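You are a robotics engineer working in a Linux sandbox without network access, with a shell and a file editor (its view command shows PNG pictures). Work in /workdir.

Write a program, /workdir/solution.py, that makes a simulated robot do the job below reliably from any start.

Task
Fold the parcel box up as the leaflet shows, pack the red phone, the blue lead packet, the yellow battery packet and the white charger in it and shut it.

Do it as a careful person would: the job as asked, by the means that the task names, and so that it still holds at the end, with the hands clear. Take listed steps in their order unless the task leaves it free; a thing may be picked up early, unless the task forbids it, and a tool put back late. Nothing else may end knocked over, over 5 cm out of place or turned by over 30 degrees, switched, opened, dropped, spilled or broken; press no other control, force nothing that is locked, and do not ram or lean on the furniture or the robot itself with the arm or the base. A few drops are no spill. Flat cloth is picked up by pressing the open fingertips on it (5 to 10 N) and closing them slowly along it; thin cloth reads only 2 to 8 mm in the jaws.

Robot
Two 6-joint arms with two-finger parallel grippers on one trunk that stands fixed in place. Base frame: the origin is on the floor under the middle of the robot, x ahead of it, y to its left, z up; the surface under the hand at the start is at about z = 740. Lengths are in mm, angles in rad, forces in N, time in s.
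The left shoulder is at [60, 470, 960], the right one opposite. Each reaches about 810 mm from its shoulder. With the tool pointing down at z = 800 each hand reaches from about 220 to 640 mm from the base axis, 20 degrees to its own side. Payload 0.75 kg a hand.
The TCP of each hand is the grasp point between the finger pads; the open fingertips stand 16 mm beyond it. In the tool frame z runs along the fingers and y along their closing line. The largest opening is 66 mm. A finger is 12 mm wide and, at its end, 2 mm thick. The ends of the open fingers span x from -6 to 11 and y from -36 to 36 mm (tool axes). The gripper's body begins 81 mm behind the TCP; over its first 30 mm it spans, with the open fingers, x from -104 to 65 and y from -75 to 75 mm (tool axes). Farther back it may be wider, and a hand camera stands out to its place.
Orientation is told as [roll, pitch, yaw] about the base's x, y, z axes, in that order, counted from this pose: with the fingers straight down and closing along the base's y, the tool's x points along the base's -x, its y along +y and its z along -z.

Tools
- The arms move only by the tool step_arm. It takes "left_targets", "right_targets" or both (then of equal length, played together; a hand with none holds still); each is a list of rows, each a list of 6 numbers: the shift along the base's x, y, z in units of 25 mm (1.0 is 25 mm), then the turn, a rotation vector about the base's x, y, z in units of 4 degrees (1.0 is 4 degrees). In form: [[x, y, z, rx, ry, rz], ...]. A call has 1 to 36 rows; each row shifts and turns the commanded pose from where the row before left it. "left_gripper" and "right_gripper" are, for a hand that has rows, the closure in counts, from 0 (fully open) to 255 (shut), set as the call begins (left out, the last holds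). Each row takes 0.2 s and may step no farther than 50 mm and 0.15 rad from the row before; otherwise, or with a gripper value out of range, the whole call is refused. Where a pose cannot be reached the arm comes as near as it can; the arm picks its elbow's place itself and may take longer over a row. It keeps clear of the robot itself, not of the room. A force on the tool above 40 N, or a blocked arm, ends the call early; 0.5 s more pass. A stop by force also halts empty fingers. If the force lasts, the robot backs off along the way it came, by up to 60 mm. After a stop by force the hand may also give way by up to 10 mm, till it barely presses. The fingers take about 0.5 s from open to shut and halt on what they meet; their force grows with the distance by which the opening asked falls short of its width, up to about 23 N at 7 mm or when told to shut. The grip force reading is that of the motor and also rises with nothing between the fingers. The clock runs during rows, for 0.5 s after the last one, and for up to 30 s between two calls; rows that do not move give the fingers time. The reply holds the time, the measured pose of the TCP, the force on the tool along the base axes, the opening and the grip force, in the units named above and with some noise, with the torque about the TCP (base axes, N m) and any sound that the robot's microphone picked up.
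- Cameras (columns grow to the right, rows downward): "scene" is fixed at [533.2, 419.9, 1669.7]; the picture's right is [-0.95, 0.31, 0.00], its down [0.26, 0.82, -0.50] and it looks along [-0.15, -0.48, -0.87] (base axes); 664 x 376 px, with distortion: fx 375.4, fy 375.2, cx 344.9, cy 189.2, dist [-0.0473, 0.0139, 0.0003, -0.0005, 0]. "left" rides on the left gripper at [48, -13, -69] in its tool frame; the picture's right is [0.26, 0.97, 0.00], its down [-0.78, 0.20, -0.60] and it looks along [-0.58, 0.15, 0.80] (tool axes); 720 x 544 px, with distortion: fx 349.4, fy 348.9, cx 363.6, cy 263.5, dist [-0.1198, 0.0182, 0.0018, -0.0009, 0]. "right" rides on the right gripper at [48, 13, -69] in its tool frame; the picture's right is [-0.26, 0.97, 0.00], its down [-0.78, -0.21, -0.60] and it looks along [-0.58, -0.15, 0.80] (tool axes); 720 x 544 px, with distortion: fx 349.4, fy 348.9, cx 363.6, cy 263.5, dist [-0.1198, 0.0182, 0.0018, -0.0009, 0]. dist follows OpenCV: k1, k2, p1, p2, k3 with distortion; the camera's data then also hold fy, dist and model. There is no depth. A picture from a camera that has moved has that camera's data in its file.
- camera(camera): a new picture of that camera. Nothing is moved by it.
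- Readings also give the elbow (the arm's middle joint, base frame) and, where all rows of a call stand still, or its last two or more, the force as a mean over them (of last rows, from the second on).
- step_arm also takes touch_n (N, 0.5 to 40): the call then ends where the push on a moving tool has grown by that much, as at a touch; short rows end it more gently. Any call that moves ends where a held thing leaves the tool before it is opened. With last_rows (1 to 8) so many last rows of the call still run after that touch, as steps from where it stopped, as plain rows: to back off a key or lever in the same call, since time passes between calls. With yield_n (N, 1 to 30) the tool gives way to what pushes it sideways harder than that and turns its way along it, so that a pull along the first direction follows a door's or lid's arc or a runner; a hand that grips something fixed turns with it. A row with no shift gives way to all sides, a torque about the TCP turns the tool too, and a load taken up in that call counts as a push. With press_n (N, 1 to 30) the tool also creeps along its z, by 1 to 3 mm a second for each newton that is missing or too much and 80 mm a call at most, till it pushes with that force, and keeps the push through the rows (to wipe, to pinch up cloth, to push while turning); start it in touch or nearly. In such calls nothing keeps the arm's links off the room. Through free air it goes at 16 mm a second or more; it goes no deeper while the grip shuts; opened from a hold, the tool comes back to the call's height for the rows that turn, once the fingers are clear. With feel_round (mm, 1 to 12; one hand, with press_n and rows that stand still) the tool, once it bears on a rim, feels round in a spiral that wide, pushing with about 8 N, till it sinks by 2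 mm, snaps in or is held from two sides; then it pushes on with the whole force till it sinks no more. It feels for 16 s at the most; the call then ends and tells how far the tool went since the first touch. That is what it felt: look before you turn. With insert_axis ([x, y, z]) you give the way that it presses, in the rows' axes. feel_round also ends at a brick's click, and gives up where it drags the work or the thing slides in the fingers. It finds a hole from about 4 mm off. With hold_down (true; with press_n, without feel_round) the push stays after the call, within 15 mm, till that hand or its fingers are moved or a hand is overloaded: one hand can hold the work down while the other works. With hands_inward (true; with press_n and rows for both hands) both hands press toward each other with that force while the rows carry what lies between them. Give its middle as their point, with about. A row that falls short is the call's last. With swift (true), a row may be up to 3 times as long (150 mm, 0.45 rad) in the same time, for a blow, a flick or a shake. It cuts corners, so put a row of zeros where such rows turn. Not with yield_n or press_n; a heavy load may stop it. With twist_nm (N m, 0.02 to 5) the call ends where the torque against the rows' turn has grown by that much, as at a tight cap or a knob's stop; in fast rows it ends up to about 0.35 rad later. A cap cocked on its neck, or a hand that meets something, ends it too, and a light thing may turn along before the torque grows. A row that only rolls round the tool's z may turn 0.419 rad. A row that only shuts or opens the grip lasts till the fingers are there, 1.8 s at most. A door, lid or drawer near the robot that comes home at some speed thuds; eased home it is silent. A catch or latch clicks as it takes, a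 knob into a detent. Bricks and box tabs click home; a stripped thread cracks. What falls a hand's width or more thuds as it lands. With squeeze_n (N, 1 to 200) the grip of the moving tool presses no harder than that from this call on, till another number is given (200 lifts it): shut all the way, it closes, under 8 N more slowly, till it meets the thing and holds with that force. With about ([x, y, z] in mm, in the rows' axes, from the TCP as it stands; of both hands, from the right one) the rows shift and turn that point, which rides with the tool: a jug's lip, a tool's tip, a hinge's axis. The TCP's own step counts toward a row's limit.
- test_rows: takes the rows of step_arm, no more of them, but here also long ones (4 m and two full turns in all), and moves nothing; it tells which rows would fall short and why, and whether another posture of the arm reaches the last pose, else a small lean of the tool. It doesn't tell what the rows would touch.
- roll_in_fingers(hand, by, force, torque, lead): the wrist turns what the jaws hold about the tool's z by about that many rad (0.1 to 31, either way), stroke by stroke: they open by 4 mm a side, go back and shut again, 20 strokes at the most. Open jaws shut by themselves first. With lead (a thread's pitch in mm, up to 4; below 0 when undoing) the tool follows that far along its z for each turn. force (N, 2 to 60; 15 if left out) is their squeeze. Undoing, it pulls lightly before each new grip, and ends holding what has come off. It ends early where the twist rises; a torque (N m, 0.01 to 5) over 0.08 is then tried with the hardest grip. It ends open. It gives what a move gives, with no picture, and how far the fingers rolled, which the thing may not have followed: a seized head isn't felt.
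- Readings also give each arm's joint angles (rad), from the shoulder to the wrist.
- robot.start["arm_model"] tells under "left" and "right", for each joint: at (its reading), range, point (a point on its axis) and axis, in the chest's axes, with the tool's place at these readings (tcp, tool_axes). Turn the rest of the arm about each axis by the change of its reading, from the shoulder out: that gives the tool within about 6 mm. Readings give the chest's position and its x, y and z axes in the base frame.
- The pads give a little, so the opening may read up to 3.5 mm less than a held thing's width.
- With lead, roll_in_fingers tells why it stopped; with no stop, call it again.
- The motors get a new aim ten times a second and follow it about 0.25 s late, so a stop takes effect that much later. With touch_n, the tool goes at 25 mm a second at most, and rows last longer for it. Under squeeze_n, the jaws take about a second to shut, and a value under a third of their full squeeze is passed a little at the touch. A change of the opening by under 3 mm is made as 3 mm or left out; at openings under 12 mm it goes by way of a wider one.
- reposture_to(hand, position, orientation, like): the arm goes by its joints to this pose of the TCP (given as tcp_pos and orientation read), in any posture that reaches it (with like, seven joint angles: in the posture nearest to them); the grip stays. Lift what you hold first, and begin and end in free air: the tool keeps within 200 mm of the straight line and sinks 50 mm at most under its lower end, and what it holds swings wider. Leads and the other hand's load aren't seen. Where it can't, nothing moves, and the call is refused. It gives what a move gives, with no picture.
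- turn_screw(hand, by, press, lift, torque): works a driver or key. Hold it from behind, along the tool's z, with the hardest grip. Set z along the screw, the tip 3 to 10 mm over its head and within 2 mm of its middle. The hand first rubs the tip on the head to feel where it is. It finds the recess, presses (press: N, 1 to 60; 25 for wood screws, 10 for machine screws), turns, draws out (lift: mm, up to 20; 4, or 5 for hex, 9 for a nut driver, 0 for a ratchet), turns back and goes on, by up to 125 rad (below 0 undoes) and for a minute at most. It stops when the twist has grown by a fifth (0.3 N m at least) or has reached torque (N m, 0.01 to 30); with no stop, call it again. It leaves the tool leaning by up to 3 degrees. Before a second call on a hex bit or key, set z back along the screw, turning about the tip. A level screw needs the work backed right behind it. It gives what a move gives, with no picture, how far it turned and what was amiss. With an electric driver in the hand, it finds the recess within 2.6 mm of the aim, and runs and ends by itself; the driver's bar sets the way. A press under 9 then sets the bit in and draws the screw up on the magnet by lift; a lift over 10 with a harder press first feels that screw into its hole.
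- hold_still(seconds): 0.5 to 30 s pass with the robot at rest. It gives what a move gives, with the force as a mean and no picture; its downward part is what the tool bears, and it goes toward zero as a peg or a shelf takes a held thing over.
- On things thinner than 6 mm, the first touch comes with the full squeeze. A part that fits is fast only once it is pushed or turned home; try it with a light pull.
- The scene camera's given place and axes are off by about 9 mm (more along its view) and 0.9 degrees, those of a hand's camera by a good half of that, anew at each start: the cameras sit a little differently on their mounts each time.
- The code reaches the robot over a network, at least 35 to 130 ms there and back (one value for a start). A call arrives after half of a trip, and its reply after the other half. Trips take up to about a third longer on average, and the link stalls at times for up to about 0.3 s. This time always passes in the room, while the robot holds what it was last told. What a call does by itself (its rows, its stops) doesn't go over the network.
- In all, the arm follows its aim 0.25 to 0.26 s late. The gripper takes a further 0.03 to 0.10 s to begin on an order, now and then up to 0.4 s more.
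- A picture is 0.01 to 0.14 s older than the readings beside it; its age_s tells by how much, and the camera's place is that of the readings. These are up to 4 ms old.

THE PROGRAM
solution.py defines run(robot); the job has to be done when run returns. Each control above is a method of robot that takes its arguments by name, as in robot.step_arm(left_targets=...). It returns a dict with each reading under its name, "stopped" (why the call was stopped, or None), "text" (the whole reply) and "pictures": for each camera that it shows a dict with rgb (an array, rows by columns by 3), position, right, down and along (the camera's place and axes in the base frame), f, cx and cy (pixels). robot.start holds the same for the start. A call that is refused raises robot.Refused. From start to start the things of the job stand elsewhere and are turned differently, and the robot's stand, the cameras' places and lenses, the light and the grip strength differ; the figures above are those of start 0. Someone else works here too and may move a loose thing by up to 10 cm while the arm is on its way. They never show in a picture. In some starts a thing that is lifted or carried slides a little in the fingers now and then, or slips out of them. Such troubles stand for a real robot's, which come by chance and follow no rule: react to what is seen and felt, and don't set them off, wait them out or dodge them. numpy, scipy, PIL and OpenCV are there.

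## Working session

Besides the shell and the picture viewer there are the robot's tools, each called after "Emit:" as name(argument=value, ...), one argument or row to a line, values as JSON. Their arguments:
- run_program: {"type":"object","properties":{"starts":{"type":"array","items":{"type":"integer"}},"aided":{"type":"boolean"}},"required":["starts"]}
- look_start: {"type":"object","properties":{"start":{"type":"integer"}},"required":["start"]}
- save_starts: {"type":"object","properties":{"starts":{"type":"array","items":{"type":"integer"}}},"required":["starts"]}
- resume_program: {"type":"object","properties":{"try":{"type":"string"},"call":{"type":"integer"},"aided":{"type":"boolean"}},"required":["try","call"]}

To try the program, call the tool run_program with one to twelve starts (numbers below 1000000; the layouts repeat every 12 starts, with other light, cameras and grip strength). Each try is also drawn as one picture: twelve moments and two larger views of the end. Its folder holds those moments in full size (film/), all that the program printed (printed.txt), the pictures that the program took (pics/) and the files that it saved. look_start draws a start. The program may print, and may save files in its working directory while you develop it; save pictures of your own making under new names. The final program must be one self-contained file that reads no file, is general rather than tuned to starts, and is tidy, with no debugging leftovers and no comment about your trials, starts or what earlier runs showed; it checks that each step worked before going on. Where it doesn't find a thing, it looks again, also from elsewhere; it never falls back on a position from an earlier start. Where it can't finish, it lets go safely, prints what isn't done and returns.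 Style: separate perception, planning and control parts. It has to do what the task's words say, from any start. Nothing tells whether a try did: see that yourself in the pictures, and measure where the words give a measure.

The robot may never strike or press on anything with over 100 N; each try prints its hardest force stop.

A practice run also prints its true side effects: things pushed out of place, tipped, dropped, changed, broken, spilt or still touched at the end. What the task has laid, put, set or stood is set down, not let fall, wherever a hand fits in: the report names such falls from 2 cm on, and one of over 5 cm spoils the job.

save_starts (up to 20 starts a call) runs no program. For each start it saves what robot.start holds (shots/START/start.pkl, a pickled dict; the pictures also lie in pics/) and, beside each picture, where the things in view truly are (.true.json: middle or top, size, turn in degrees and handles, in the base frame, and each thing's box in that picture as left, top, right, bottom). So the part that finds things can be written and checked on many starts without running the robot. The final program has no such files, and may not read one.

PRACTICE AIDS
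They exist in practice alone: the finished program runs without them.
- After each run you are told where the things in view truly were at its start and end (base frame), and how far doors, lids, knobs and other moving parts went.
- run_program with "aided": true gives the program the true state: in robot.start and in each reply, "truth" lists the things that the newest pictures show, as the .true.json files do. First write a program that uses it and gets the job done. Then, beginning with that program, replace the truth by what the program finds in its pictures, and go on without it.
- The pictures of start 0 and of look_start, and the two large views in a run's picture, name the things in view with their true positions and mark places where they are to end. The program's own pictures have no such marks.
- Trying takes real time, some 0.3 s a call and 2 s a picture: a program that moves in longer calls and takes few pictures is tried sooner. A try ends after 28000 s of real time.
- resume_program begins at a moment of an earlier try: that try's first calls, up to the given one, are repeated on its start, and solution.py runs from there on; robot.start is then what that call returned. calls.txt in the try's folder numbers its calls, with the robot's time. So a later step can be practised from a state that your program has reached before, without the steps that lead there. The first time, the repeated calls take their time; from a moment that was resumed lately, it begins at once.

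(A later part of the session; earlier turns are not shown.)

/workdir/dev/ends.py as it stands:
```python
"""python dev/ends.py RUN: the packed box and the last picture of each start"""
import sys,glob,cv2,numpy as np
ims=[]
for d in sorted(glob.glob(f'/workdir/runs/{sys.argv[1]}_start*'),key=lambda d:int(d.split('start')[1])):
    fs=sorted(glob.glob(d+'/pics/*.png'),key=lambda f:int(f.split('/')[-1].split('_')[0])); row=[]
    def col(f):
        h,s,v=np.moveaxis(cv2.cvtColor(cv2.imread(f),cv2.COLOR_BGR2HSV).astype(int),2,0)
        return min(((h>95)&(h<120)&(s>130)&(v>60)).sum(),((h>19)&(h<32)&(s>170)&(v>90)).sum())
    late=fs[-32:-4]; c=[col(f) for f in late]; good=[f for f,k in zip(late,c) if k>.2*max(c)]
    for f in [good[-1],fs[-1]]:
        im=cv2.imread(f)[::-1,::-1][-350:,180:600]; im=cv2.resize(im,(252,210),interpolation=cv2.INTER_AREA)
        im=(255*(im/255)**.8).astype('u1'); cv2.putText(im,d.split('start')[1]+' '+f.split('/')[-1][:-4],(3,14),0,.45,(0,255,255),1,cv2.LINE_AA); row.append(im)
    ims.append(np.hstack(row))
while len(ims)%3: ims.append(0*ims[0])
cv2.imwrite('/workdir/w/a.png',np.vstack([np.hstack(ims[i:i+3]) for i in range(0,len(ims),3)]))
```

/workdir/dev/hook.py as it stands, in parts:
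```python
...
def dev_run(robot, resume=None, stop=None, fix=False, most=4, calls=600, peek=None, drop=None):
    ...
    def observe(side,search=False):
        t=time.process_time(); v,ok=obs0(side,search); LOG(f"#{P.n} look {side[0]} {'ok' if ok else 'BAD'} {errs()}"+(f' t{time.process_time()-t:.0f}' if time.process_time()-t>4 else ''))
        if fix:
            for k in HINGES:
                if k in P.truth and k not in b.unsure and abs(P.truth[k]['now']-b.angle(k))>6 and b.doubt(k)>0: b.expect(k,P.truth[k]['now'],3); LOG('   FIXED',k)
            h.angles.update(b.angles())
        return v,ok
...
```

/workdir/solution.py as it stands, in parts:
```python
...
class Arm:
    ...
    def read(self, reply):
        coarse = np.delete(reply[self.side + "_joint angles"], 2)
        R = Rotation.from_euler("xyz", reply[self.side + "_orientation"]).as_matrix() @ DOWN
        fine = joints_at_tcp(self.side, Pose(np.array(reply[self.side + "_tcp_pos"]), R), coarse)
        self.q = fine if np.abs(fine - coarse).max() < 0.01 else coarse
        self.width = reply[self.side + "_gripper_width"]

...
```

```bash
cd /workdir; sed -i 's/b.doubt(k)>0/b.P[HINGE[k],HINGE[k]]>0/' dev/hook.py; sed -i 's/h,s,v=np.moveaxis(cv2.cvtColor(cv2.imread(f),/h,s,v=np.moveaxis(cv2.cvtColor(cv2.imread(f)[::-1,::-1][-350:,120:600].copy(),/; s/\[-350:,180:600\]; im=cv2.resize(im,(252,210)/[-350:,120:600]; im=cv2.resize(im,(288,210)/' dev/ends.py; python dev/ends.py 084
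```

```text
(no output)
```

View /workdir/w/a.png

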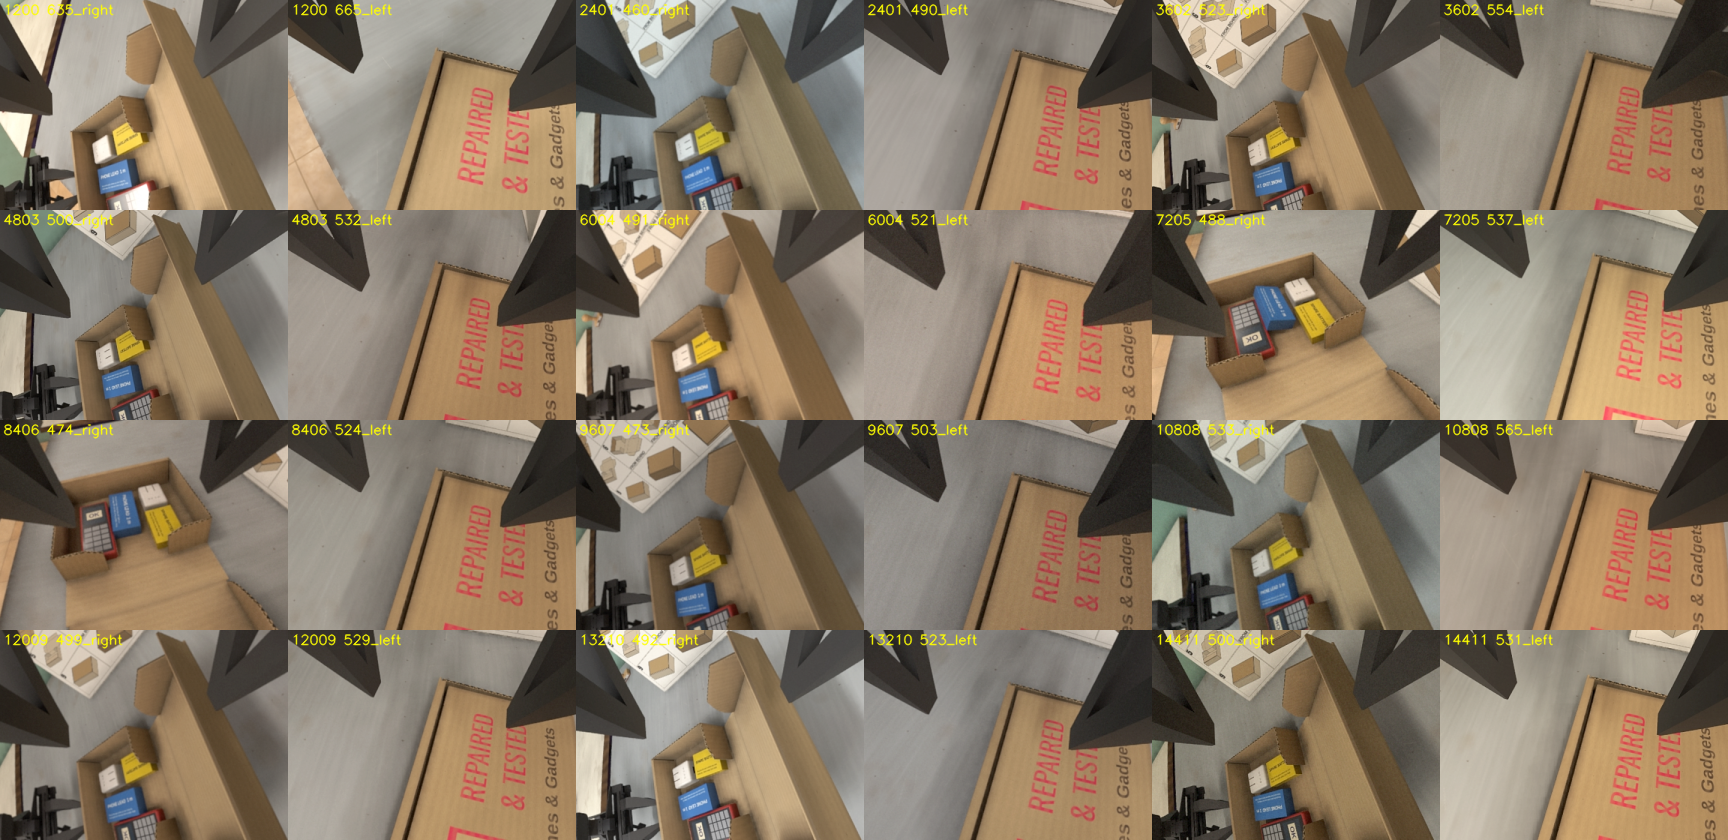

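```bash
cd /workdir && cmp solution.py w/final_084.py && echo same && wc -l solution.py && python -c "import ast;ast.parse(open('solution.py').read());print('parses')" && grep -nE "open\(|truth|pickle|imwrite|np\.save|np\.load|start [0-9]|trial|debug" solution.py | head -20; sed -n 1,40p solution.py
```

```text
same
2815 solution.py
parses
"""Folds a flat parcel box with two arms, packs four things in it and shuts it.

Parts: models (arms, hands, box, things), perception, planning, control, and the job itself.
Lengths are in mm, forces in N, joint angles in rad, hinge and tool angles in degrees.

Box frame: origin on the table under the middle of the base, x across, y toward the lid, z up.
Tip frame: the tool frame moved forward to the fingertips.
"""
import contextlib
import functools
import itertools
import re
from collections import namedtuple

import cv2
import numpy as np
from scipy import ndimage
from scipy.spatial import ConvexHull
from scipy.spatial.transform import Rotation


# ======================================================================================
# Models
# ======================================================================================

class Trouble(Exception):
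    """A step cannot be done as planned."""


Pose = namedtuple("Pose", "p R")
UP = np.array([0.0, 0.0, 1.0])
TABLE = 740.0


def turn(vector):
    return Rotation.from_rotvec(vector).as_matrix()


def turn_vector(R):
    return Rotation.from_matrix(R).as_rotvec()
```

```bash
cd /workdir && ls | head -50; cat dev/ends.py; df -h . | tail -1
```

```text
dev
pics
runs
shots
solution.py
src
start0
w
"""python dev/ends.py RUN: the packed box and the last picture of each start"""
import sys,glob,cv2,numpy as np
ims=[]
for d in sorted(glob.glob(f'/workdir/runs/{sys.argv[1]}_start*'),key=lambda d:int(d.split('start')[1])):
    fs=sorted(glob.glob(d+'/pics/*.png'),key=lambda f:int(f.split('/')[-1].split('_')[0])); row=[]
    def col(f):
        h,s,v=np.moveaxis(cv2.cvtColor(cv2.imread(f)[::-1,::-1][-350:,120:600].copy(),cv2.COLOR_BGR2HSV).astype(int),2,0)
        return min(((h>95)&(h<120)&(s>130)&(v>60)).sum(),((h>19)&(h<32)&(s>170)&(v>90)).sum())
    late=fs[-32:-4]; c=[col(f) for f in late]; good=[f for f,k in zip(late,c) if k>.2*max(c)]
    for f in [good[-1],fs[-1]]:
        im=cv2.imread(f)[::-1,::-1][-350:,120:600]; im=cv2.resize(im,(288,210),interpolation=cv2.INTER_AREA)
        im=(255*(im/255)**.8).astype('u1'); cv2.putText(im,d.split('start')[1]+' '+f.split('/')[-1][:-4],(3,14),0,.45,(0,255,255),1,cv2.LINE_AA); row.append(im)
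    ims.append(np.hstack(row))
while len(ims)%3: ims.append(0*ims[0])
cv2.imwrite('/workdir/w/a.png',np.vstack([np.hstack(ims[i:i+3]) for i in range(0,len(ims),3)]))
/dev/vda        252G   11G   71G  14% /
```

Emit:
run_program(
  starts=[250008,310009,420002,530007,640000,750005,860002,970003,180008,290001,399994,510011],
  aided=false,
)

```text
start 250008: the program ran to its end; ended at 1324 s after 547 calls; force stops 0; side effects: none; picture: runs/085_start250008/film.png
truly, at the start (base frame, mm): parcel box middle [303.0, -151.0, 741.0], turned 115.0 degrees; red phone middle [639.0, 120.0, 748.0], turned 115.0 degrees; parcel box inside top [302.0, -152.0, 743.0], turned 115.0 degrees; blue lead packet middle [553.0, 205.0, 750.0], turned 30.0 degrees; yellow battery packet middle [612.0, -126.0, 748.0], turned -28.0 degrees; white charger middle [531.0, 45.0, 752.0], turned -153.0 degrees; parcel box right front ear middle [346.0, 11.0, 741.0], turned to -0.0 degrees (shut 90.0, open 0.0); parcel box right side middle [249.0, -35.0, 741.0], turned to 0.0 degrees (shut 90.0, open 0.0); parcel box front wall middle [402.0, -105.0, 741.0], turned to -0.0 degrees (shut 90.0, open 0.0); parcel box wall top middle [430.0, -92.0, 741.0], turned to -0.0 degrees (shut 90.0, open 0.0); parcel box inner wall middle [458.0, -79.0, 741.0], turned to -0.0 degrees (shut 90.0, open 0.0); parcel box left side middle [358.0, -268.0, 741.0], turned to 0.0 degrees (shut 90.0, open 0.0); parcel box back wall middle [204.0, -198.0, 741.0], turned to -0.0 degrees (shut 90.0, open 0.0); parcel box left front ear middle [455.0, -223.0, 741.0], turned to -0.0 degrees (shut 90.0, open 0.0); parcel box left back ear middle [261.0, -314.0, 741.0], turned to 0.0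 degrees (shut 90.0, open 0.0); parcel box right back ear middle [151.0, -80.0, 741.0], turned to 0.0 degrees (shut 90.0, open 0.0)
truly, at the end (base frame, mm): parcel box middle [438.0, 57.0, 741.0], turned 171.0 degrees; parcel box inside top [438.0, 55.0, 743.0], turned 171.0 degrees; box leaflet middle [605.0, -436.0, 873.0], turned -131.0 degrees
truly, parts that move: parcel box right front ear turns from 90 (shut) to 0 (open) degrees: -0 at the start, -63 to 157 on the way, 89.6 at the end; parcel box right side turns from 90 (shut) to 0 (open) degrees: 0 at the start, 0 to 156.3 on the way, 90.6 at the end; parcel box front wall turns from 90 (shut) to 0 (open) degrees: -0 at the start, -0.2 to 90.6 on the way, 89.5 at the end; parcel box wall top turns from 90 (shut) to 0 (open) degrees: -0 at the start, -0 to 86.1 on the way, 85.2 at the end; parcel box inner wall turns from 90 (shut) to 0 (open) degrees: -0 at the start, -5.3 to 154.6 on the way, 94.1 at the end; parcel box left side turns from 90 (shut) to 0 (open) degrees: 0 at the start, 0 to 157 on the way, 89.7 at the end; parcel box back wall turns from 90 (shut) to 0 (open) degrees: -0 at the start, -0.9 to 90.5 on the way, 87.9 at the end; parcel box left front ear turns from 90 (shut) to 0 (open) degrees: -0 at the start, -64.3 to 155.9 on the way, 89.6 at the end
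The box is packed and shut.

start 310009: the program ran to its end; ended at 1062 s after 436 calls; force stops 0; side effects: none; picture: runs/085_start310009/film.png
truly, at the start (base frame, mm): parcel box middle [444.0, -53.0, 741.0], turned -171.0 degrees; red phone middle [352.0, 239.0, 748.0], turned -94.0 degrees; parcel box inside top [444.0, -55.0, 743.0], turned -171.0 degrees; blue lead packet middle [389.0, 374.0, 750.0], turned 129.0 degrees; yellow battery packet middle [508.0, 243.0, 748.0], turned 152.0 degrees; white charger middle [536.0, 360.0, 752.0], turned 126.0 degrees; parcel box right front ear middle [299.0, 32.0, 741.0], turned to -0.0 degrees (shut 90.0, open 0.0); parcel box right side middle [316.0, -74.0, 741.0], turned to 0.0 degrees (shut 90.0, open 0.0); parcel box front wall middle [426.0, 54.0, 741.0], turned to -0.0 degrees (shut 90.0, open 0.0); parcel box wall top middle [421.0, 85.0, 741.0], turned to -0.0 degrees (shut 90.0, open 0.0); parcel box inner wall middle [416.0, 115.0, 741.0], turned to -0.0 degrees (shut 90.0, open 0.0); parcel box right back ear middle [334.0, -181.0, 741.0], turned to 0.0 degrees (shut 90.0, open 0.0); parcel box back wall middle [462.0, -161.0, 741.0], turned to -0.0 degrees (shut 90.0, open 0.0); parcel box left front ear middle [554.0, 74.0, 741.0], turned to -0.0 degrees (shut 90.0, open 0.0); parcel box left side middle [571.0, -32.0, 741.0], turned to 0.0 degrees (shut 90.0, open 0.0); parcel box right lid wing middle [362.0, -286.0, 741.0], turned to 0.0 degrees (shut 90.0, open 0.0)
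truly, at the end (base frame, mm): parcel box middle [392.0, 51.0, 741.0], turned -175.0 degrees; parcel box inside top [392.0, 50.0, 743.0], turned -175.0 degrees; parcel box wall top middle [385.0, 130.0, 797.0], turned to 86.0 degrees (shut 90.0, open 0.0)
truly, parts that move: parcel box right front ear turns from 90 (shut) to 0 (open) degrees: -0 at the start, -38.5 to 156.3 on the way, 89.6 at the end; parcel box right side turns from 90 (shut) to 0 (open) degrees: 0 at the start, 0 to 149.4 on the way, 89 at the end; parcel box front wall turns from 90 (shut) to 0 (open) degrees: -0 at the start, -0.2 to 90.5 on the way, 89.5 at the end; parcel box wall top turns from 90 (shut) to 0 (open) degrees: -0 at the start, -0.2 to 87.1 on the way, 86 at the end; parcel box inner wall turns from 90 (shut) to 0 (open) degrees: -0 at the start, -6.1 to 154.6 on the way, 93.3 at the end; parcel box right back ear turns from 90 (shut) to 0 (open) degrees: 0 at the start, -38.5 to 156.5 on the way, 89.6 at the end; parcel box back wall turns from 90 (shut) to 0 (open) degrees: -0 at the start, -1.3 to 90.5 on the way, 87.9 at the end; parcel box left front ear turns from 90 (shut) to 0 (open) degrees: -0 at the start, -69.5 to 156.5 on the way, 89.6 at the end
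The box is packed and shut.

start 420002: the program ran to its end; ended at 1337 s after 544 calls; force stops 0; side effects: none; picture: runs/085_start420002/film.png
truly, at the start (base frame, mm): parcel box middle [350.0, -34.0, 741.0], turned 162.0 degrees; red phone middle [313.0, 240.0, 748.0], turned -107.0 degrees; parcel box inside top [350.0, -36.0, 743.0], turned 162.0 degrees; blue lead packet middle [403.0, 370.0, 750.0], turned -160.0 degrees; yellow battery packet middle [568.0, 298.0, 748.0], turned 94.0 degrees; white charger middle [436.0, 222.0, 752.0], turned -42.0 degrees; parcel box inner wall middle [401.0, 128.0, 741.0], turned to -0.0 degrees (shut 90.0, open 0.0); parcel box wall top middle [392.0, 99.0, 741.0], turned to -0.0 degrees (shut 90.0, open 0.0); parcel box right side middle [227.0, 5.0, 741.0], turned to -0.0 degrees (shut 90.0, open 0.0); parcel box right front ear middle [259.0, 107.0, 741.0], turned to -0.0 degrees (shut 90.0, open 0.0); parcel box front wall middle [383.0, 70.0, 741.0], turned to -0.0 degrees (shut 90.0, open 0.0); parcel box back wall middle [317.0, -138.0, 741.0], turned to -0.0 degrees (shut 90.0, open 0.0); parcel box right back ear middle [195.0, -98.0, 741.0], turned to 0.0 degrees (shut 90.0, open 0.0); parcel box left side middle [473.0, -73.0, 741.0], turned to 0.0 degrees (shut 90.0, open 0.0); parcel box lid middle [286.0, -238.0, 741.0], turned to -0.0 degrees (shut 90.0, open 0.0); parcel box left back ear middle [441.0, -176.0, 741.0], turned to 0.0 degrees (shut 90.0, open 0.0)
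truly, at the end (base frame, mm): parcel box inside top [412.0, 63.0, 743.0], turned 170.0 degrees; parcel box wall top middle [426.0, 142.0, 797.0], turned to 84.5 degrees (shut 90.0, open 0.0)
truly, parts that move: parcel box inner wall turns from 90 (shut) to 0 (open) degrees: -0 at the start, -5.3 to 154.6 on the way, 94.7 at the end; parcel box wall top turns from 90 (shut) to 0 (open) degrees: -0 at the start, -0.1 to 85.6 on the way, 84.5 at the end; parcel box right side turns from 90 (shut) to 0 (open) degrees: -0 at the start, -0 to 153.8 on the way, 90.4 at the end; parcel box right front ear turns from 90 (shut) to 0 (open) degrees: -0 at the start, -55.2 to 157.6 on the way, 89.6 at the end; parcel box front wall turns from 90 (shut) to 0 (open) degrees: -0 at the start, -0.2 to 90.6 on the way, 89.5 at the end; parcel box back wall turns from 90 (shut) to 0 (open) degrees: -0 at the start, -1 to 90.5 on the way, 87.9 at the end; parcel box right back ear turns from 90 (shut) to 0 (open) degrees: 0 at the start, -55.2 to 156.4 on the way, 89.5 at the end; parcel box left side turns from 90 (shut) to 0 (open) degrees: 0 at the start, 0 to 155.2 on the way, 89.7 at the end
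Trying again: the fingers missed the white charger.
Trying again: the white charger has been moved.
The box is packed and shut.

start 530007: the program ran to its end; ended at 1142 s after 472 calls; force stops 0; side effects: none; picture: runs/085_start530007/film.png
truly, at the start (base frame, mm): parcel box middle [401.0, -126.0, 741.0], turned -155.0 degrees; red phone middle [287.0, 128.0, 748.0], turned -112.0 degrees; parcel box inside top [402.0, -128.0, 743.0], turned -155.0 degrees; blue lead packet middle [357.0, 233.0, 750.0], turned -67.0 degrees; yellow battery packet middle [460.0, 168.0, 748.0], turned -28.0 degrees; white charger middle [515.0, 287.0, 752.0], turned -12.0 degrees; parcel box front wall middle [354.0, -27.0, 741.0], turned to -0.0 degrees (shut 90.0, open 0.0); parcel box wall top middle [341.0, 1.0, 741.0], turned to -0.0 degrees (shut 90.0, open 0.0); parcel box right front ear middle [239.0, -84.0, 741.0], turned to -0.0 degrees (shut 90.0, open 0.0); parcel box right side middle [284.0, -181.0, 741.0], turned to 0.0 degrees (shut 90.0, open 0.0); parcel box inner wall middle [328.0, 28.0, 741.0], turned to -0.0 degrees (shut 90.0, open 0.0); parcel box left front ear middle [472.0, 26.0, 741.0], turned to -0.0 degrees (shut 90.0, open 0.0); parcel box back wall middle [448.0, -225.0, 741.0], turned to -0.0 degrees (shut 90.0, open 0.0); parcel box left side middle [518.0, -71.0, 741.0], turned to 0.0 degrees (shut 90.0, open 0.0); parcel box right back ear middle [330.0, -278.0, 741.0], turned to 0.0 degrees (shut 90.0, open 0.0); parcel box left back ear middle [564.0, -168.0, 741.0], turned to 0.0 degrees (shut 90.0, open 0.0)
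truly, at the end (base frame, mm): parcel box middle [391.0, 54.0, 741.0], turned -174.0 degrees; parcel box inside top [392.0, 52.0, 743.0], turned -174.0 degrees; parcel box wall top middle [383.0, 132.0, 797.0], turned to 86.3 degrees (shut 90.0, open 0.0)
truly, parts that move: parcel box front wall turns from 90 (shut) to 0 (open) degrees: -0 at the start, -0.2 to 90.6 on the way, 89.5 at the end; parcel box wall top turns from 90 (shut) to 0 (open) degrees: -0 at the start, -0 to 87 on the way, 86.3 at the end; parcel box right front ear turns from 90 (shut) to 0 (open) degrees: -0 at the start, -32.6 to 154.9 on the way, 89.6 at the end; parcel box right side turns from 90 (shut) to 0 (open) degrees: 0 at the start, 0 to 148 on the way, 89.7 at the end; parcel box inner wall turns from 90 (shut) to 0 (open) degrees: -0 at the start, -2.5 to 154.6 on the way, 92.9 at the end; parcel box left front ear turns from 90 (shut) to 0 (open) degrees: -0 at the start, -69.1 to 155.8 on the way, 89.6 at the end; parcel box back wall turns from 90 (shut) to 0 (open) degrees: -0 at the start, -0.9 to 90.5 on the way, 87.8 at the end; parcel box left side turns from 90 (shut) to 0 (open) degrees: 0 at the start, 0 to 158.5 on the way, 89.7 at the end
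The box is packed and shut.

start 640000: the program ran to its end; ended at 1134 s after 465 calls; force stops 0; side effects: none; picture: runs/085_start640000/film.png
truly, at the start (base frame, mm): parcel box middle [411.0, -31.0, 741.0], turned 153.0 degrees; red phone middle [316.0, 262.0, 748.0], turned -175.0 degrees; parcel box inside top [410.0, -33.0, 743.0], turned 153.0 degrees; blue lead packet middle [455.0, 350.0, 750.0], turned -151.0 degrees; yellow battery packet middle [593.0, 163.0, 748.0], turned -94.0 degrees; white charger middle [544.0, 335.0, 752.0], turned 88.0 degrees; parcel box back wall middle [362.0, -128.0, 741.0], turned to -0.0 degrees (shut 90.0, open 0.0); parcel box right side middle [296.0, 27.0, 741.0], turned to 0.0 degrees (shut 90.0, open 0.0); parcel box right back ear middle [247.0, -69.0, 741.0], turned to 0.0 degrees (shut 90.0, open 0.0); parcel box front wall middle [460.0, 66.0, 741.0], turned to -0.0 degrees (shut 90.0, open 0.0); parcel box right front ear middle [345.0, 123.0, 741.0], turned to -0.0 degrees (shut 90.0, open 0.0); parcel box lid middle [315.0, -221.0, 741.0], turned to -0.0 degrees (shut 90.0, open 0.0); parcel box left side middle [526.0, -89.0, 741.0], turned to 0.0 degrees (shut 90.0, open 0.0); parcel box wall top middle [474.0, 94.0, 741.0], turned to -0.0 degrees (shut 90.0, open 0.0); parcel box right lid wing middle [208.0, -171.0, 741.0], turned to 0.0 degrees (shut 90.0, open 0.0); parcel box left back ear middle [477.0, -185.0, 741.0], turned to 0.0 degrees (shut 90.0, open 0.0)
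truly, at the end (base frame, mm): parcel box middle [402.0, 62.0, 741.0], turned 175.0 degrees; parcel box inside top [402.0, 61.0, 743.0], turned 175.0 degrees; parcel box wall top middle [409.0, 141.0, 797.0], turned to 85.1 degrees (shut 90.0, open 0.0)
truly, parts that move: parcel box back wall turns from 90 (shut) to 0 (open) degrees: -0 at the start, -1.1 to 90.5 on the way, 87.9 at the end; parcel box right side turns from 90 (shut) to 0 (open) degrees: 0 at the start, 0 to 151.2 on the way, 89.7 at the end; parcel box right back ear turns from 90 (shut) to 0 (open) degrees: 0 at the start, -45.5 to 156.9 on the way, 89.5 at the end; parcel box front wall turns from 90 (shut) to 0 (open) degrees: -0 at the start, -0.3 to 90.6 on the way, 89.5 at the end; parcel box right front ear turns from 90 (shut) to 0 (open) degrees: -0 at the start, -45.6 to 156.4 on the way, 89.6 at the end; parcel box lid turns from 90 (shut) to 0 (open) degrees: -0 at the start, -0.2 to 94.3 on the way, 94.3 at the end; parcel box left side turns from 90 (shut) to 0 (open) degrees: 0 at the start, 0 to 157.5 on the way, 89.7 at the end; parcel box wall top turns from 90 (shut) to 0 (open) degrees: -0 at the start, -0.3 to 86.1 on the way, 85.1 at the end
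The box is packed and shut.

start 750005: the program ran to its end; ended at 1400 s after 616 calls; force stops 5, the hardest at 45 N; side effects: none; picture: runs/085_start750005/film.png
truly, at the start (base frame, mm): parcel box middle [348.0, -112.0, 741.0], turned -169.0 degrees; red phone middle [316.0, 163.0, 748.0], turned -101.0 degrees; parcel box inside top [348.0, -114.0, 743.0], turned -169.0 degrees; blue lead packet middle [278.0, 288.0, 750.0], turned 45.0 degrees; yellow battery packet middle [455.0, 115.0, 748.0], turned 37.0 degrees; white charger middle [397.0, 389.0, 752.0], turned -83.0 degrees; parcel box front wall middle [327.0, -5.0, 741.0], turned to -0.0 degrees (shut 90.0, open 0.0); parcel box right front ear middle [201.0, -31.0, 741.0], turned to -0.0 degrees (shut 90.0, open 0.0); parcel box wall top middle [321.0, 25.0, 741.0], turned to -0.0 degrees (shut 90.0, open 0.0); parcel box right side middle [221.0, -137.0, 741.0], turned to 0.0 degrees (shut 90.0, open 0.0); parcel box inner wall middle [316.0, 55.0, 741.0], turned to -0.0 degrees (shut 90.0, open 0.0); parcel box back wall middle [368.0, -220.0, 741.0], turned to -0.0 degrees (shut 90.0, open 0.0); parcel box left front ear middle [454.0, 18.0, 741.0], turned to -0.0 degrees (shut 90.0, open 0.0); parcel box right back ear middle [241.0, -242.0, 741.0], turned to 0.0 degrees (shut 90.0, open 0.0); parcel box left side middle [475.0, -88.0, 741.0], turned to 0.0 degrees (shut 90.0, open 0.0); parcel box left back ear middle [495.0, -194.0, 741.0], turned to 0.0 degrees (shut 90.0, open 0.0)
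truly, at the end (base frame, mm): parcel box middle [384.0, 45.0, 741.0], turned -169.0 degrees; parcel box inside top [384.0, 43.0, 743.0], turned -169.0 degrees; parcel box wall top middle [368.0, 122.0, 797.0], turned to 83.6 degrees (shut 90.0, open 0.0)
truly, parts that move: parcel box front wall turns from 90 (shut) to 0 (open) degrees: -0 at the start, -0.2 to 90.6 on the way, 89.5 at the end; parcel box right front ear turns from 90 (shut) to 0 (open) degrees: -0 at the start, -45.1 to 156.6 on the way, 89.6 at the end; parcel box wall top turns from 90 (shut) to 0 (open) degrees: -0 at the start, -0.2 to 85.3 on the way, 83.6 at the end; parcel box right side turns from 90 (shut) to 0 (open) degrees: 0 at the start, 0 to 151.1 on the way, 89.5 at the end; parcel box inner wall turns from 90 (shut) to 0 (open) degrees: -0 at the start, -2.7 to 154.6 on the way, 95.6 at the end; parcel box back wall turns from 90 (shut) to 0 (open) degrees: -0 at the start, -1.3 to 90.5 on the way, 88.9 at the end; parcel box left front ear turns from 90 (shut) to 0 (open) degrees: -0 at the start, -71.8 to 155.3 on the way, 89.6 at the end; parcel box right back ear turns from 90 (shut) to 0 (open) degrees: 0 at the start, -45.1 to 148.9 on the way, 89.5 at the end
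Trying again: the red phone has been moved.
Trying again: stopped in row 7 (right hand): the force on the tool passed its limit at 45 N.
Trying again: stopped in row 5 (right hand): the force on the tool passed its limit at 41 N.
Trying again: stopped in row 5 (right hand): the force on the tool passed its limit at 40 N.
Trying again: stopped in row 5 (right hand): the force on the tool passed its limit at 41 N.
The box is packed and shut.

start 860002: the program ran to its end; ended at 1130 s after 479 calls; force stops 0; side effects: none; picture: runs/085_start860002/film.png
truly, at the start (base frame, mm): parcel box middle [449.0, -155.0, 741.0], turned -150.0 degrees; red phone middle [376.0, 125.0, 748.0], turned -96.0 degrees; parcel box inside top [450.0, -157.0, 743.0], turned -150.0 degrees; blue lead packet middle [428.0, 242.0, 750.0], turned -59.0 degrees; yellow battery packet middle [541.0, 215.0, 748.0], turned 153.0 degrees; white charger middle [325.0, 251.0, 752.0], turned -58.0 degrees; parcel box front wall middle [394.0, -61.0, 741.0], turned to -0.0 degrees (shut 90.0, open 0.0); parcel box wall top middle [379.0, -34.0, 741.0], turned to -0.0 degrees (shut 90.0, open 0.0); parcel box inner wall middle [364.0, -8.0, 741.0], turned to -0.0 degrees (shut 90.0, open 0.0); parcel box right front ear middle [283.0, -126.0, 741.0], turned to -0.0 degrees (shut 90.0, open 0.0); parcel box right side middle [337.0, -220.0, 741.0], turned to 0.0 degrees (shut 90.0, open 0.0); parcel box left front ear middle [507.0, 2.0, 741.0], turned to -0.0 degrees (shut 90.0, open 0.0); parcel box left side middle [561.0, -91.0, 741.0], turned to 0.0 degrees (shut 90.0, open 0.0); parcel box back wall middle [503.0, -250.0, 741.0], turned to -0.0 degrees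 (shut 90.0, open 0.0); parcel box right back ear middle [391.0, -313.0, 741.0], turned to 0.0 degrees (shut 90.0, open 0.0); parcel box left back ear middle [614.0, -184.0, 741.0], turned to 0.0 degrees (shut 90.0, open 0.0)
truly, at the end (base frame, mm): parcel box middle [381.0, 54.0, 741.0], turned -173.0 degrees; parcel box inside top [382.0, 52.0, 743.0], turned -173.0 degrees; parcel box wall top middle [372.0, 132.0, 797.0], turned to 85.1 degrees (shut 90.0, open 0.0)
truly, parts that move: parcel box front wall turns from 90 (shut) to 0 (open) degrees: -0 at the start, -0.2 to 90.6 on the way, 89.5 at the end; parcel box wall top turns from 90 (shut) to 0 (open) degrees: -0 at the start, -0.1 to 86.5 on the way, 85.1 at the end; parcel box inner wall turns from 90 (shut) to 0 (open) degrees: -0 at the start, -1.9 to 154.6 on the way, 94.2 at the end; parcel box right front ear turns from 90 (shut) to 0 (open) degrees: -0 at the start, -49.9 to 155.7 on the way, 89.6 at the end; parcel box right side turns from 90 (shut) to 0 (open) degrees: 0 at the start, 0 to 152.3 on the way, 89.9 at the end; parcel box left front ear turns from 90 (shut) to 0 (open) degrees: -0 at the start, -69.6 to 155.5 on the way, 89.6 at the end; parcel box left side turns from 90 (shut) to 0 (open) degrees: 0 at the start, 0 to 158.6 on the way, 89.7 at the end; parcel box back wall turns from 90 (shut) to 0 (open) degrees: -0 at the start, -1 to 90.5 on the way, 87.9 at the end
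Trying again: the fingers missed the red phone.
Trying again: the red phone has been moved.
The box is packed and shut.

start 970003: the program ran to its end; ended at 1196 s after 505 calls; force stops 0; side effects: none; picture: runs/085_start970003/film.png
truly, at the start (base frame, mm): parcel box middle [374.0, -13.0, 741.0], turned -173.0 degrees; red phone middle [289.0, 369.0, 748.0], turned -99.0 degrees; parcel box inside top [375.0, -14.0, 743.0], turned -173.0 degrees; blue lead packet middle [414.0, 263.0, 750.0], turned 144.0 degrees; yellow battery packet middle [570.0, 366.0, 748.0], turned 21.0 degrees; white charger middle [302.0, 276.0, 752.0], turned 53.0 degrees; parcel box right side middle [246.0, -28.0, 741.0], turned to 0.0 degrees (shut 90.0, open 0.0); parcel box right front ear middle [233.0, 79.0, 741.0], turned to -0.0 degrees (shut 90.0, open 0.0); parcel box front wall middle [361.0, 96.0, 741.0], turned to -0.0 degrees (shut 90.0, open 0.0); parcel box wall top middle [358.0, 127.0, 741.0], turned to -0.0 degrees (shut 90.0, open 0.0); parcel box right back ear middle [259.0, -135.0, 741.0], turned to 0.0 degrees (shut 90.0, open 0.0); parcel box inner wall middle [354.0, 157.0, 741.0], turned to -0.0 degrees (shut 90.0, open 0.0); parcel box back wall middle [387.0, -121.0, 741.0], turned to -0.0 degrees (shut 90.0, open 0.0); parcel box left side middle [503.0, 3.0, 741.0], turned to 0.0 degrees (shut 90.0, open 0.0); parcel box left front ear middle [490.0, 110.0, 741.0], turned to -0.0 degrees (shut 90.0, open 0.0); parcel box right lid wing middle [283.0, -242.0, 741.0], turned to 0.0 degrees (shut 90.0, open 0.0)
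truly, at the end (base frame, mm): parcel box middle [398.0, 55.0, 741.0], turned 175.0 degrees; parcel box inside top [398.0, 53.0, 743.0], turned 175.0 degrees; parcel box wall top middle [406.0, 133.0, 797.0], turned to 84.0 degrees (shut 90.0, open 0.0)
truly, parts that move: parcel box right side turns from 90 (shut) to 0 (open) degrees: 0 at the start, 0 to 149.4 on the way, 89.7 at the end; parcel box right front ear turns from 90 (shut) to 0 (open) degrees: -0 at the start, -38.6 to 156.1 on the way, 89.6 at the end; parcel box front wall turns from 90 (shut) to 0 (open) degrees: -0 at the start, -0.2 to 90.6 on the way, 89.5 at the end; parcel box wall top turns from 90 (shut) to 0 (open) degrees: -0 at the start, -0.2 to 85 on the way, 84 at the end; parcel box right back ear turns from 90 (shut) to 0 (open) degrees: 0 at the start, -38.6 to 158.3 on the way, 91.2 at the end; parcel box inner wall turns from 90 (shut) to 0 (open) degrees: -0 at the start, -4.3 to 154.6 on the way, 95.3 at the end; parcel box back wall turns from 90 (shut) to 0 (open) degrees: -0 at the start, -1.3 to 90.5 on the way, 87.9 at the end; parcel box left side turns from 90 (shut) to 0 (open) degrees: 0 at the start, 0 to 158.6 on the way, 89.7 at the end
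Trying again: stopped in row 5 (left hand): the held thing left the tool.
The box is packed and shut.

start 180008: the program ran to its end; ended at 1342 s after 538 calls; force stops 1, the hardest at 40 N; side effects: none; picture: runs/085_start180008/film.png
truly, at the start (base frame, mm): parcel box middle [379.0, -165.0, 741.0], turned 166.0 degrees; red phone middle [420.0, 102.0, 748.0], turned -102.0 degrees; parcel box inside top [379.0, -167.0, 743.0], turned 166.0 degrees; blue lead packet middle [426.0, 278.0, 750.0], turned 21.0 degrees; yellow battery packet middle [565.0, 122.0, 748.0], turned -43.0 degrees; white charger middle [275.0, 238.0, 752.0], turned -142.0 degrees; parcel box front wall middle [405.0, -59.0, 741.0], turned to -0.0 degrees (shut 90.0, open 0.0); parcel box right front ear middle [279.0, -30.0, 741.0], turned to -0.0 degrees (shut 90.0, open 0.0); parcel box wall top middle [412.0, -29.0, 741.0], turned to -0.0 degrees (shut 90.0, open 0.0); parcel box inner wall middle [419.0, 1.0, 741.0], turned to -0.0 degrees (shut 90.0, open 0.0); parcel box right side middle [254.0, -135.0, 741.0], turned to 0.0 degrees (shut 90.0, open 0.0); parcel box left front ear middle [530.0, -91.0, 741.0], turned to -0.0 degrees (shut 90.0, open 0.0); parcel box left side middle [505.0, -195.0, 741.0], turned to 0.0 degrees (shut 90.0, open 0.0); parcel box back wall middle [354.0, -271.0, 741.0], turned to -0.0 degrees (shut 90.0, open 0.0); parcel box right back ear middle [229.0, -239.0, 741.0], turned to 0.0 degrees (shut 90.0, open 0.0); parcel box left back ear middle [480.0, -300.0, 741.0], turned to 0.0 degrees (shut 90.0, open 0.0)
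truly, at the end (base frame, mm): parcel box middle [415.0, 76.0, 741.0], turned 168.0 degrees; parcel box inside top [414.0, 74.0, 743.0], turned 168.0 degrees; parcel box wall top middle [430.0, 153.0, 797.0], turned to 83.2 degrees (shut 90.0, open 0.0)
truly, parts that move: parcel box front wall turns from 90 (shut) to 0 (open) degrees: -0 at the start, -0.2 to 90.6 on the way, 89.5 at the end; parcel box right front ear turns from 90 (shut) to 0 (open) degrees: -0 at the start, -42.1 to 154.5 on the way, 89.6 at the end; parcel box wall top turns from 90 (shut) to 0 (open) degrees: -0 at the start, -0.1 to 84.2 on the way, 83.2 at the end; parcel box inner wall turns from 90 (shut) to 0 (open) degrees: -0 at the start, -4.8 to 154.6 on the way, 96 at the end; parcel box right side turns from 90 (shut) to 0 (open) degrees: 0 at the start, 0 to 150.3 on the way, 88.9 at the end; parcel box left front ear turns from 90 (shut) to 0 (open) degrees: -0 at the start, -63.5 to 154.6 on the way, 89.6 at the end; parcel box left side turns from 90 (shut) to 0 (open) degrees: 0 at the start, 0 to 156.7 on the way, 89.7 at the end; parcel box back wall turns from 90 (shut) to 0 (open) degrees: -0 at the start, -1.3 to 90.5 on the way, 87.9 at the end
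Trying again: stopped in row 2 (left hand): the force on the tool passed its limit at 40 N.
The box is packed and shut.

start 290001: the program ran to its end; ended at 1082 s after 443 calls; force stops 0; side effects: none; picture: runs/085_start290001/film.png
truly, at the start (base frame, mm): parcel box middle [432.0, -58.0, 741.0], turned 178.0 degrees; red phone middle [352.0, 243.0, 748.0], turned -120.0 degrees; parcel box inside top [432.0, -59.0, 743.0], turned 178.0 degrees; blue lead packet middle [475.0, 364.0, 750.0], turned 57.0 degrees; yellow battery packet middle [589.0, 261.0, 748.0], turned 152.0 degrees; white charger middle [463.0, 276.0, 752.0], turned 46.0 degrees; parcel box right side middle [303.0, -53.0, 741.0], turned to 0.0 degrees (shut 90.0, open 0.0); parcel box right front ear middle [307.0, 55.0, 741.0], turned to -0.0 degrees (shut 90.0, open 0.0); parcel box inner wall middle [438.0, 113.0, 741.0], turned to -0.0 degrees (shut 90.0, open 0.0); parcel box right back ear middle [298.0, -160.0, 741.0], turned to 0.0 degrees (shut 90.0, open 0.0); parcel box front wall middle [436.0, 51.0, 741.0], turned to -0.0 degrees (shut 90.0, open 0.0); parcel box wall top middle [437.0, 82.0, 741.0], turned to -0.0 degrees (shut 90.0, open 0.0); parcel box back wall middle [427.0, -167.0, 741.0], turned to -0.0 degrees (shut 90.0, open 0.0); parcel box right lid wing middle [305.0, -270.0, 741.0], turned to 0.0 degrees (shut 90.0, open 0.0); parcel box left side middle [561.0, -63.0, 741.0], turned to 0.0 degrees (shut 90.0, open 0.0); parcel box left front ear middle [565.0, 45.0, 741.0], turned to -0.0 degrees (shut 90.0, open 0.0)
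truly, at the end (base frame, mm): parcel box inside top [418.0, 60.0, 743.0], turned 171.0 degrees; parcel box wall top middle [431.0, 139.0, 797.0], turned to 86.7 degrees (shut 90.0, open 0.0)
truly, parts that move: parcel box right side turns from 90 (shut) to 0 (open) degrees: 0 at the start, 0 to 150.6 on the way, 89 at the end; parcel box right front ear turns from 90 (shut) to 0 (open) degrees: -0 at the start, -43.3 to 157.8 on the way, 89.6 at the end; parcel box inner wall turns from 90 (shut) to 0 (open) degrees: -0 at the start, -5.8 to 154.6 on the way, 92.6 at the end; parcel box right back ear turns from 90 (shut) to 0 (open) degrees: 0 at the start, -43.2 to 155.9 on the way, 89.5 at the end; parcel box front wall turns from 90 (shut) to 0 (open) degrees: -0 at the start, -0.2 to 90.6 on the way, 89.5 at the end; parcel box wall top turns from 90 (shut) to 0 (open) degrees: -0 at the start, -0 to 87.6 on the way, 86.7 at the end; parcel box back wall turns from 90 (shut) to 0 (open) degrees: -0 at the start, -1.2 to 90.5 on the way, 87.9 at the end; parcel box right lid wing turns from 90 (shut) to 0 (open) degrees: 0 at the start, 0 to 162.6 on the way, 95.2 at the end
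The box is packed and shut.

start 399994: the program ran to its end; ended at 1147 s after 489 calls; force stops 0; side effects: none; picture: runs/085_start399994/film.png
truly, at the start (base frame, mm): parcel box middle [449.0, -156.0, 741.0], turned -150.0 degrees; red phone middle [376.0, 125.0, 748.0], turned -96.0 degrees; parcel box inside top [450.0, -157.0, 743.0], turned -150.0 degrees; blue lead packet middle [429.0, 242.0, 750.0], turned -59.0 degrees; yellow battery packet middle [541.0, 215.0, 748.0], turned 153.0 degrees; white charger middle [325.0, 251.0, 752.0], turned -58.0 degrees; parcel box front wall middle [394.0, -61.0, 741.0], turned to -0.0 degrees (shut 90.0, open 0.0); parcel box wall top middle [379.0, -34.0, 741.0], turned to -0.0 degrees (shut 90.0, open 0.0); parcel box inner wall middle [364.0, -8.0, 741.0], turned to -0.0 degrees (shut 90.0, open 0.0); parcel box right front ear middle [283.0, -126.0, 741.0], turned to -0.0 degrees (shut 90.0, open 0.0); parcel box right side middle [337.0, -220.0, 741.0], turned to 0.0 degrees (shut 90.0, open 0.0); parcel box left front ear middle [507.0, 2.0, 741.0], turned to -0.0 degrees (shut 90.0, open 0.0); parcel box left side middle [561.0, -91.0, 741.0], turned to 0.0 degrees (shut 90.0, open 0.0); parcel box back wall middle [503.0, -250.0, 741.0], turned to -0.0 degrees (shut 90.0, open 0.0); parcel box right back ear middle [390.0, -313.0, 741.0], turned to 0.0 degrees (shut 90.0, open 0.0); parcel box left back ear middle [614.0, -185.0, 741.0], turned to 0.0 degrees (shut 90.0, open 0.0)
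truly, at the end (base frame, mm): parcel box middle [399.0, 68.0, 741.0], turned 179.0 degrees; parcel box inside top [399.0, 67.0, 743.0], turned 179.0 degrees; parcel box wall top middle [401.0, 147.0, 797.0], turned to 85.5 degrees (shut 90.0, open 0.0)
truly, parts that move: parcel box front wall turns from 90 (shut) to 0 (open) degrees: -0 at the start, -0.2 to 90.6 on the way, 89.5 at the end; parcel box wall top turns from 90 (shut) to 0 (open) degrees: -0 at the start, -0.2 to 86.6 on the way, 85.5 at the end; parcel box inner wall turns from 90 (shut) to 0 (open) degrees: -0 at the start, -3.9 to 154.7 on the way, 93.7 at the end; parcel box right front ear turns from 90 (shut) to 0 (open) degrees: -0 at the start, -36.8 to 157.1 on the way, 89.6 at the end; parcel box right side turns from 90 (shut) to 0 (open) degrees: 0 at the start, 0 to 149 on the way, 89 at the end; parcel box left front ear turns from 90 (shut) to 0 (open) degrees: -0 at the start, -69.8 to 156.4 on the way, 89.6 at the end; parcel box left side turns from 90 (shut) to 0 (open) degrees: 0 at the start, 0 to 158.6 on the way, 90 at the end; parcel box back wall turns from 90 (shut) to 0 (open) degrees: -0 at the start, -0.8 to 90.5 on the way, 87.9 at the end
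The box is packed and shut.

start 510011: the program ran to its end; ended at 1171 s after 479 calls; force stops 0; side effects: none; picture: runs/085_start510011/film.png
truly, at the start (base frame, mm): parcel box middle [430.0, -116.0, 741.0], turned 178.0 degrees; red phone middle [404.0, 221.0, 748.0], turned 88.0 degrees; parcel box inside top [430.0, -118.0, 743.0], turned 178.0 degrees; blue lead packet middle [608.0, 268.0, 750.0], turned 153.0 degrees; yellow battery packet middle [577.0, 161.0, 748.0], turned 170.0 degrees; white charger middle [546.0, 387.0, 752.0], turned -101.0 degrees; parcel box right side middle [301.0, -111.0, 741.0], turned to 0.0 degrees (shut 90.0, open 0.0); parcel box right front ear middle [305.0, -4.0, 741.0], turned to -0.0 degrees (shut 90.0, open 0.0); parcel box front wall middle [434.0, -7.0, 741.0], turned to -0.0 degrees (shut 90.0, open 0.0); parcel box wall top middle [436.0, 24.0, 741.0], turned to -0.0 degrees (shut 90.0, open 0.0); parcel box right back ear middle [298.0, -219.0, 741.0], turned to 0.0 degrees (shut 90.0, open 0.0); parcel box inner wall middle [437.0, 54.0, 741.0], turned to -0.0 degrees (shut 90.0, open 0.0); parcel box back wall middle [427.0, -225.0, 741.0], turned to -0.0 degrees (shut 90.0, open 0.0); parcel box left side middle [560.0, -121.0, 741.0], turned to 0.0 degrees (shut 90.0, open 0.0); parcel box left front ear middle [563.0, -13.0, 741.0], turned to -0.0 degrees (shut 90.0, open 0.0); parcel box left back ear middle [556.0, -228.0, 741.0], turned to 0.0 degrees (shut 90.0, open 0.0)
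truly, at the end (base frame, mm): parcel box middle [412.0, 63.0, 741.0], turned 177.0 degrees; parcel box inside top [412.0, 62.0, 743.0], turned 177.0 degrees; parcel box wall top middle [416.0, 142.0, 797.0], turned to 83.2 degrees (shut 90.0, open 0.0)
truly, parts that move: parcel box right side turns from 90 (shut) to 0 (open) degrees: 0 at the start, 0 to 152.9 on the way, 89.9 at the end; parcel box right front ear turns from 90 (shut) to 0 (open) degrees: -0 at the start, -51.6 to 156.1 on the way, 89.6 at the end; parcel box front wall turns from 90 (shut) to 0 (open) degrees: -0 at the start, -0.2 to 90.6 on the way, 89.5 at the end; parcel box wall top turns from 90 (shut) to 0 (open) degrees: -0 at the start, -0 to 85.9 on the way, 83.2 at the end; parcel box right back ear turns from 90 (shut) to 0 (open) degrees: 0 at the start, -51.6 to 154.9 on the way, 89.5 at the end; parcel box inner wall turns from 90 (shut) to 0 (open) degrees: -0 at the start, -3.5 to 154.6 on the way, 96 at the end; parcel box back wall turns from 90 (shut) to 0 (open) degrees: -0 at the start, -0.8 to 90.5 on the way, 87.9 at the end; parcel box left side turns from 90 (shut) to 0 (open) degrees: 0 at the start, 0 to 158 on the way, 89.7 at the end
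The box is packed and shut.
```

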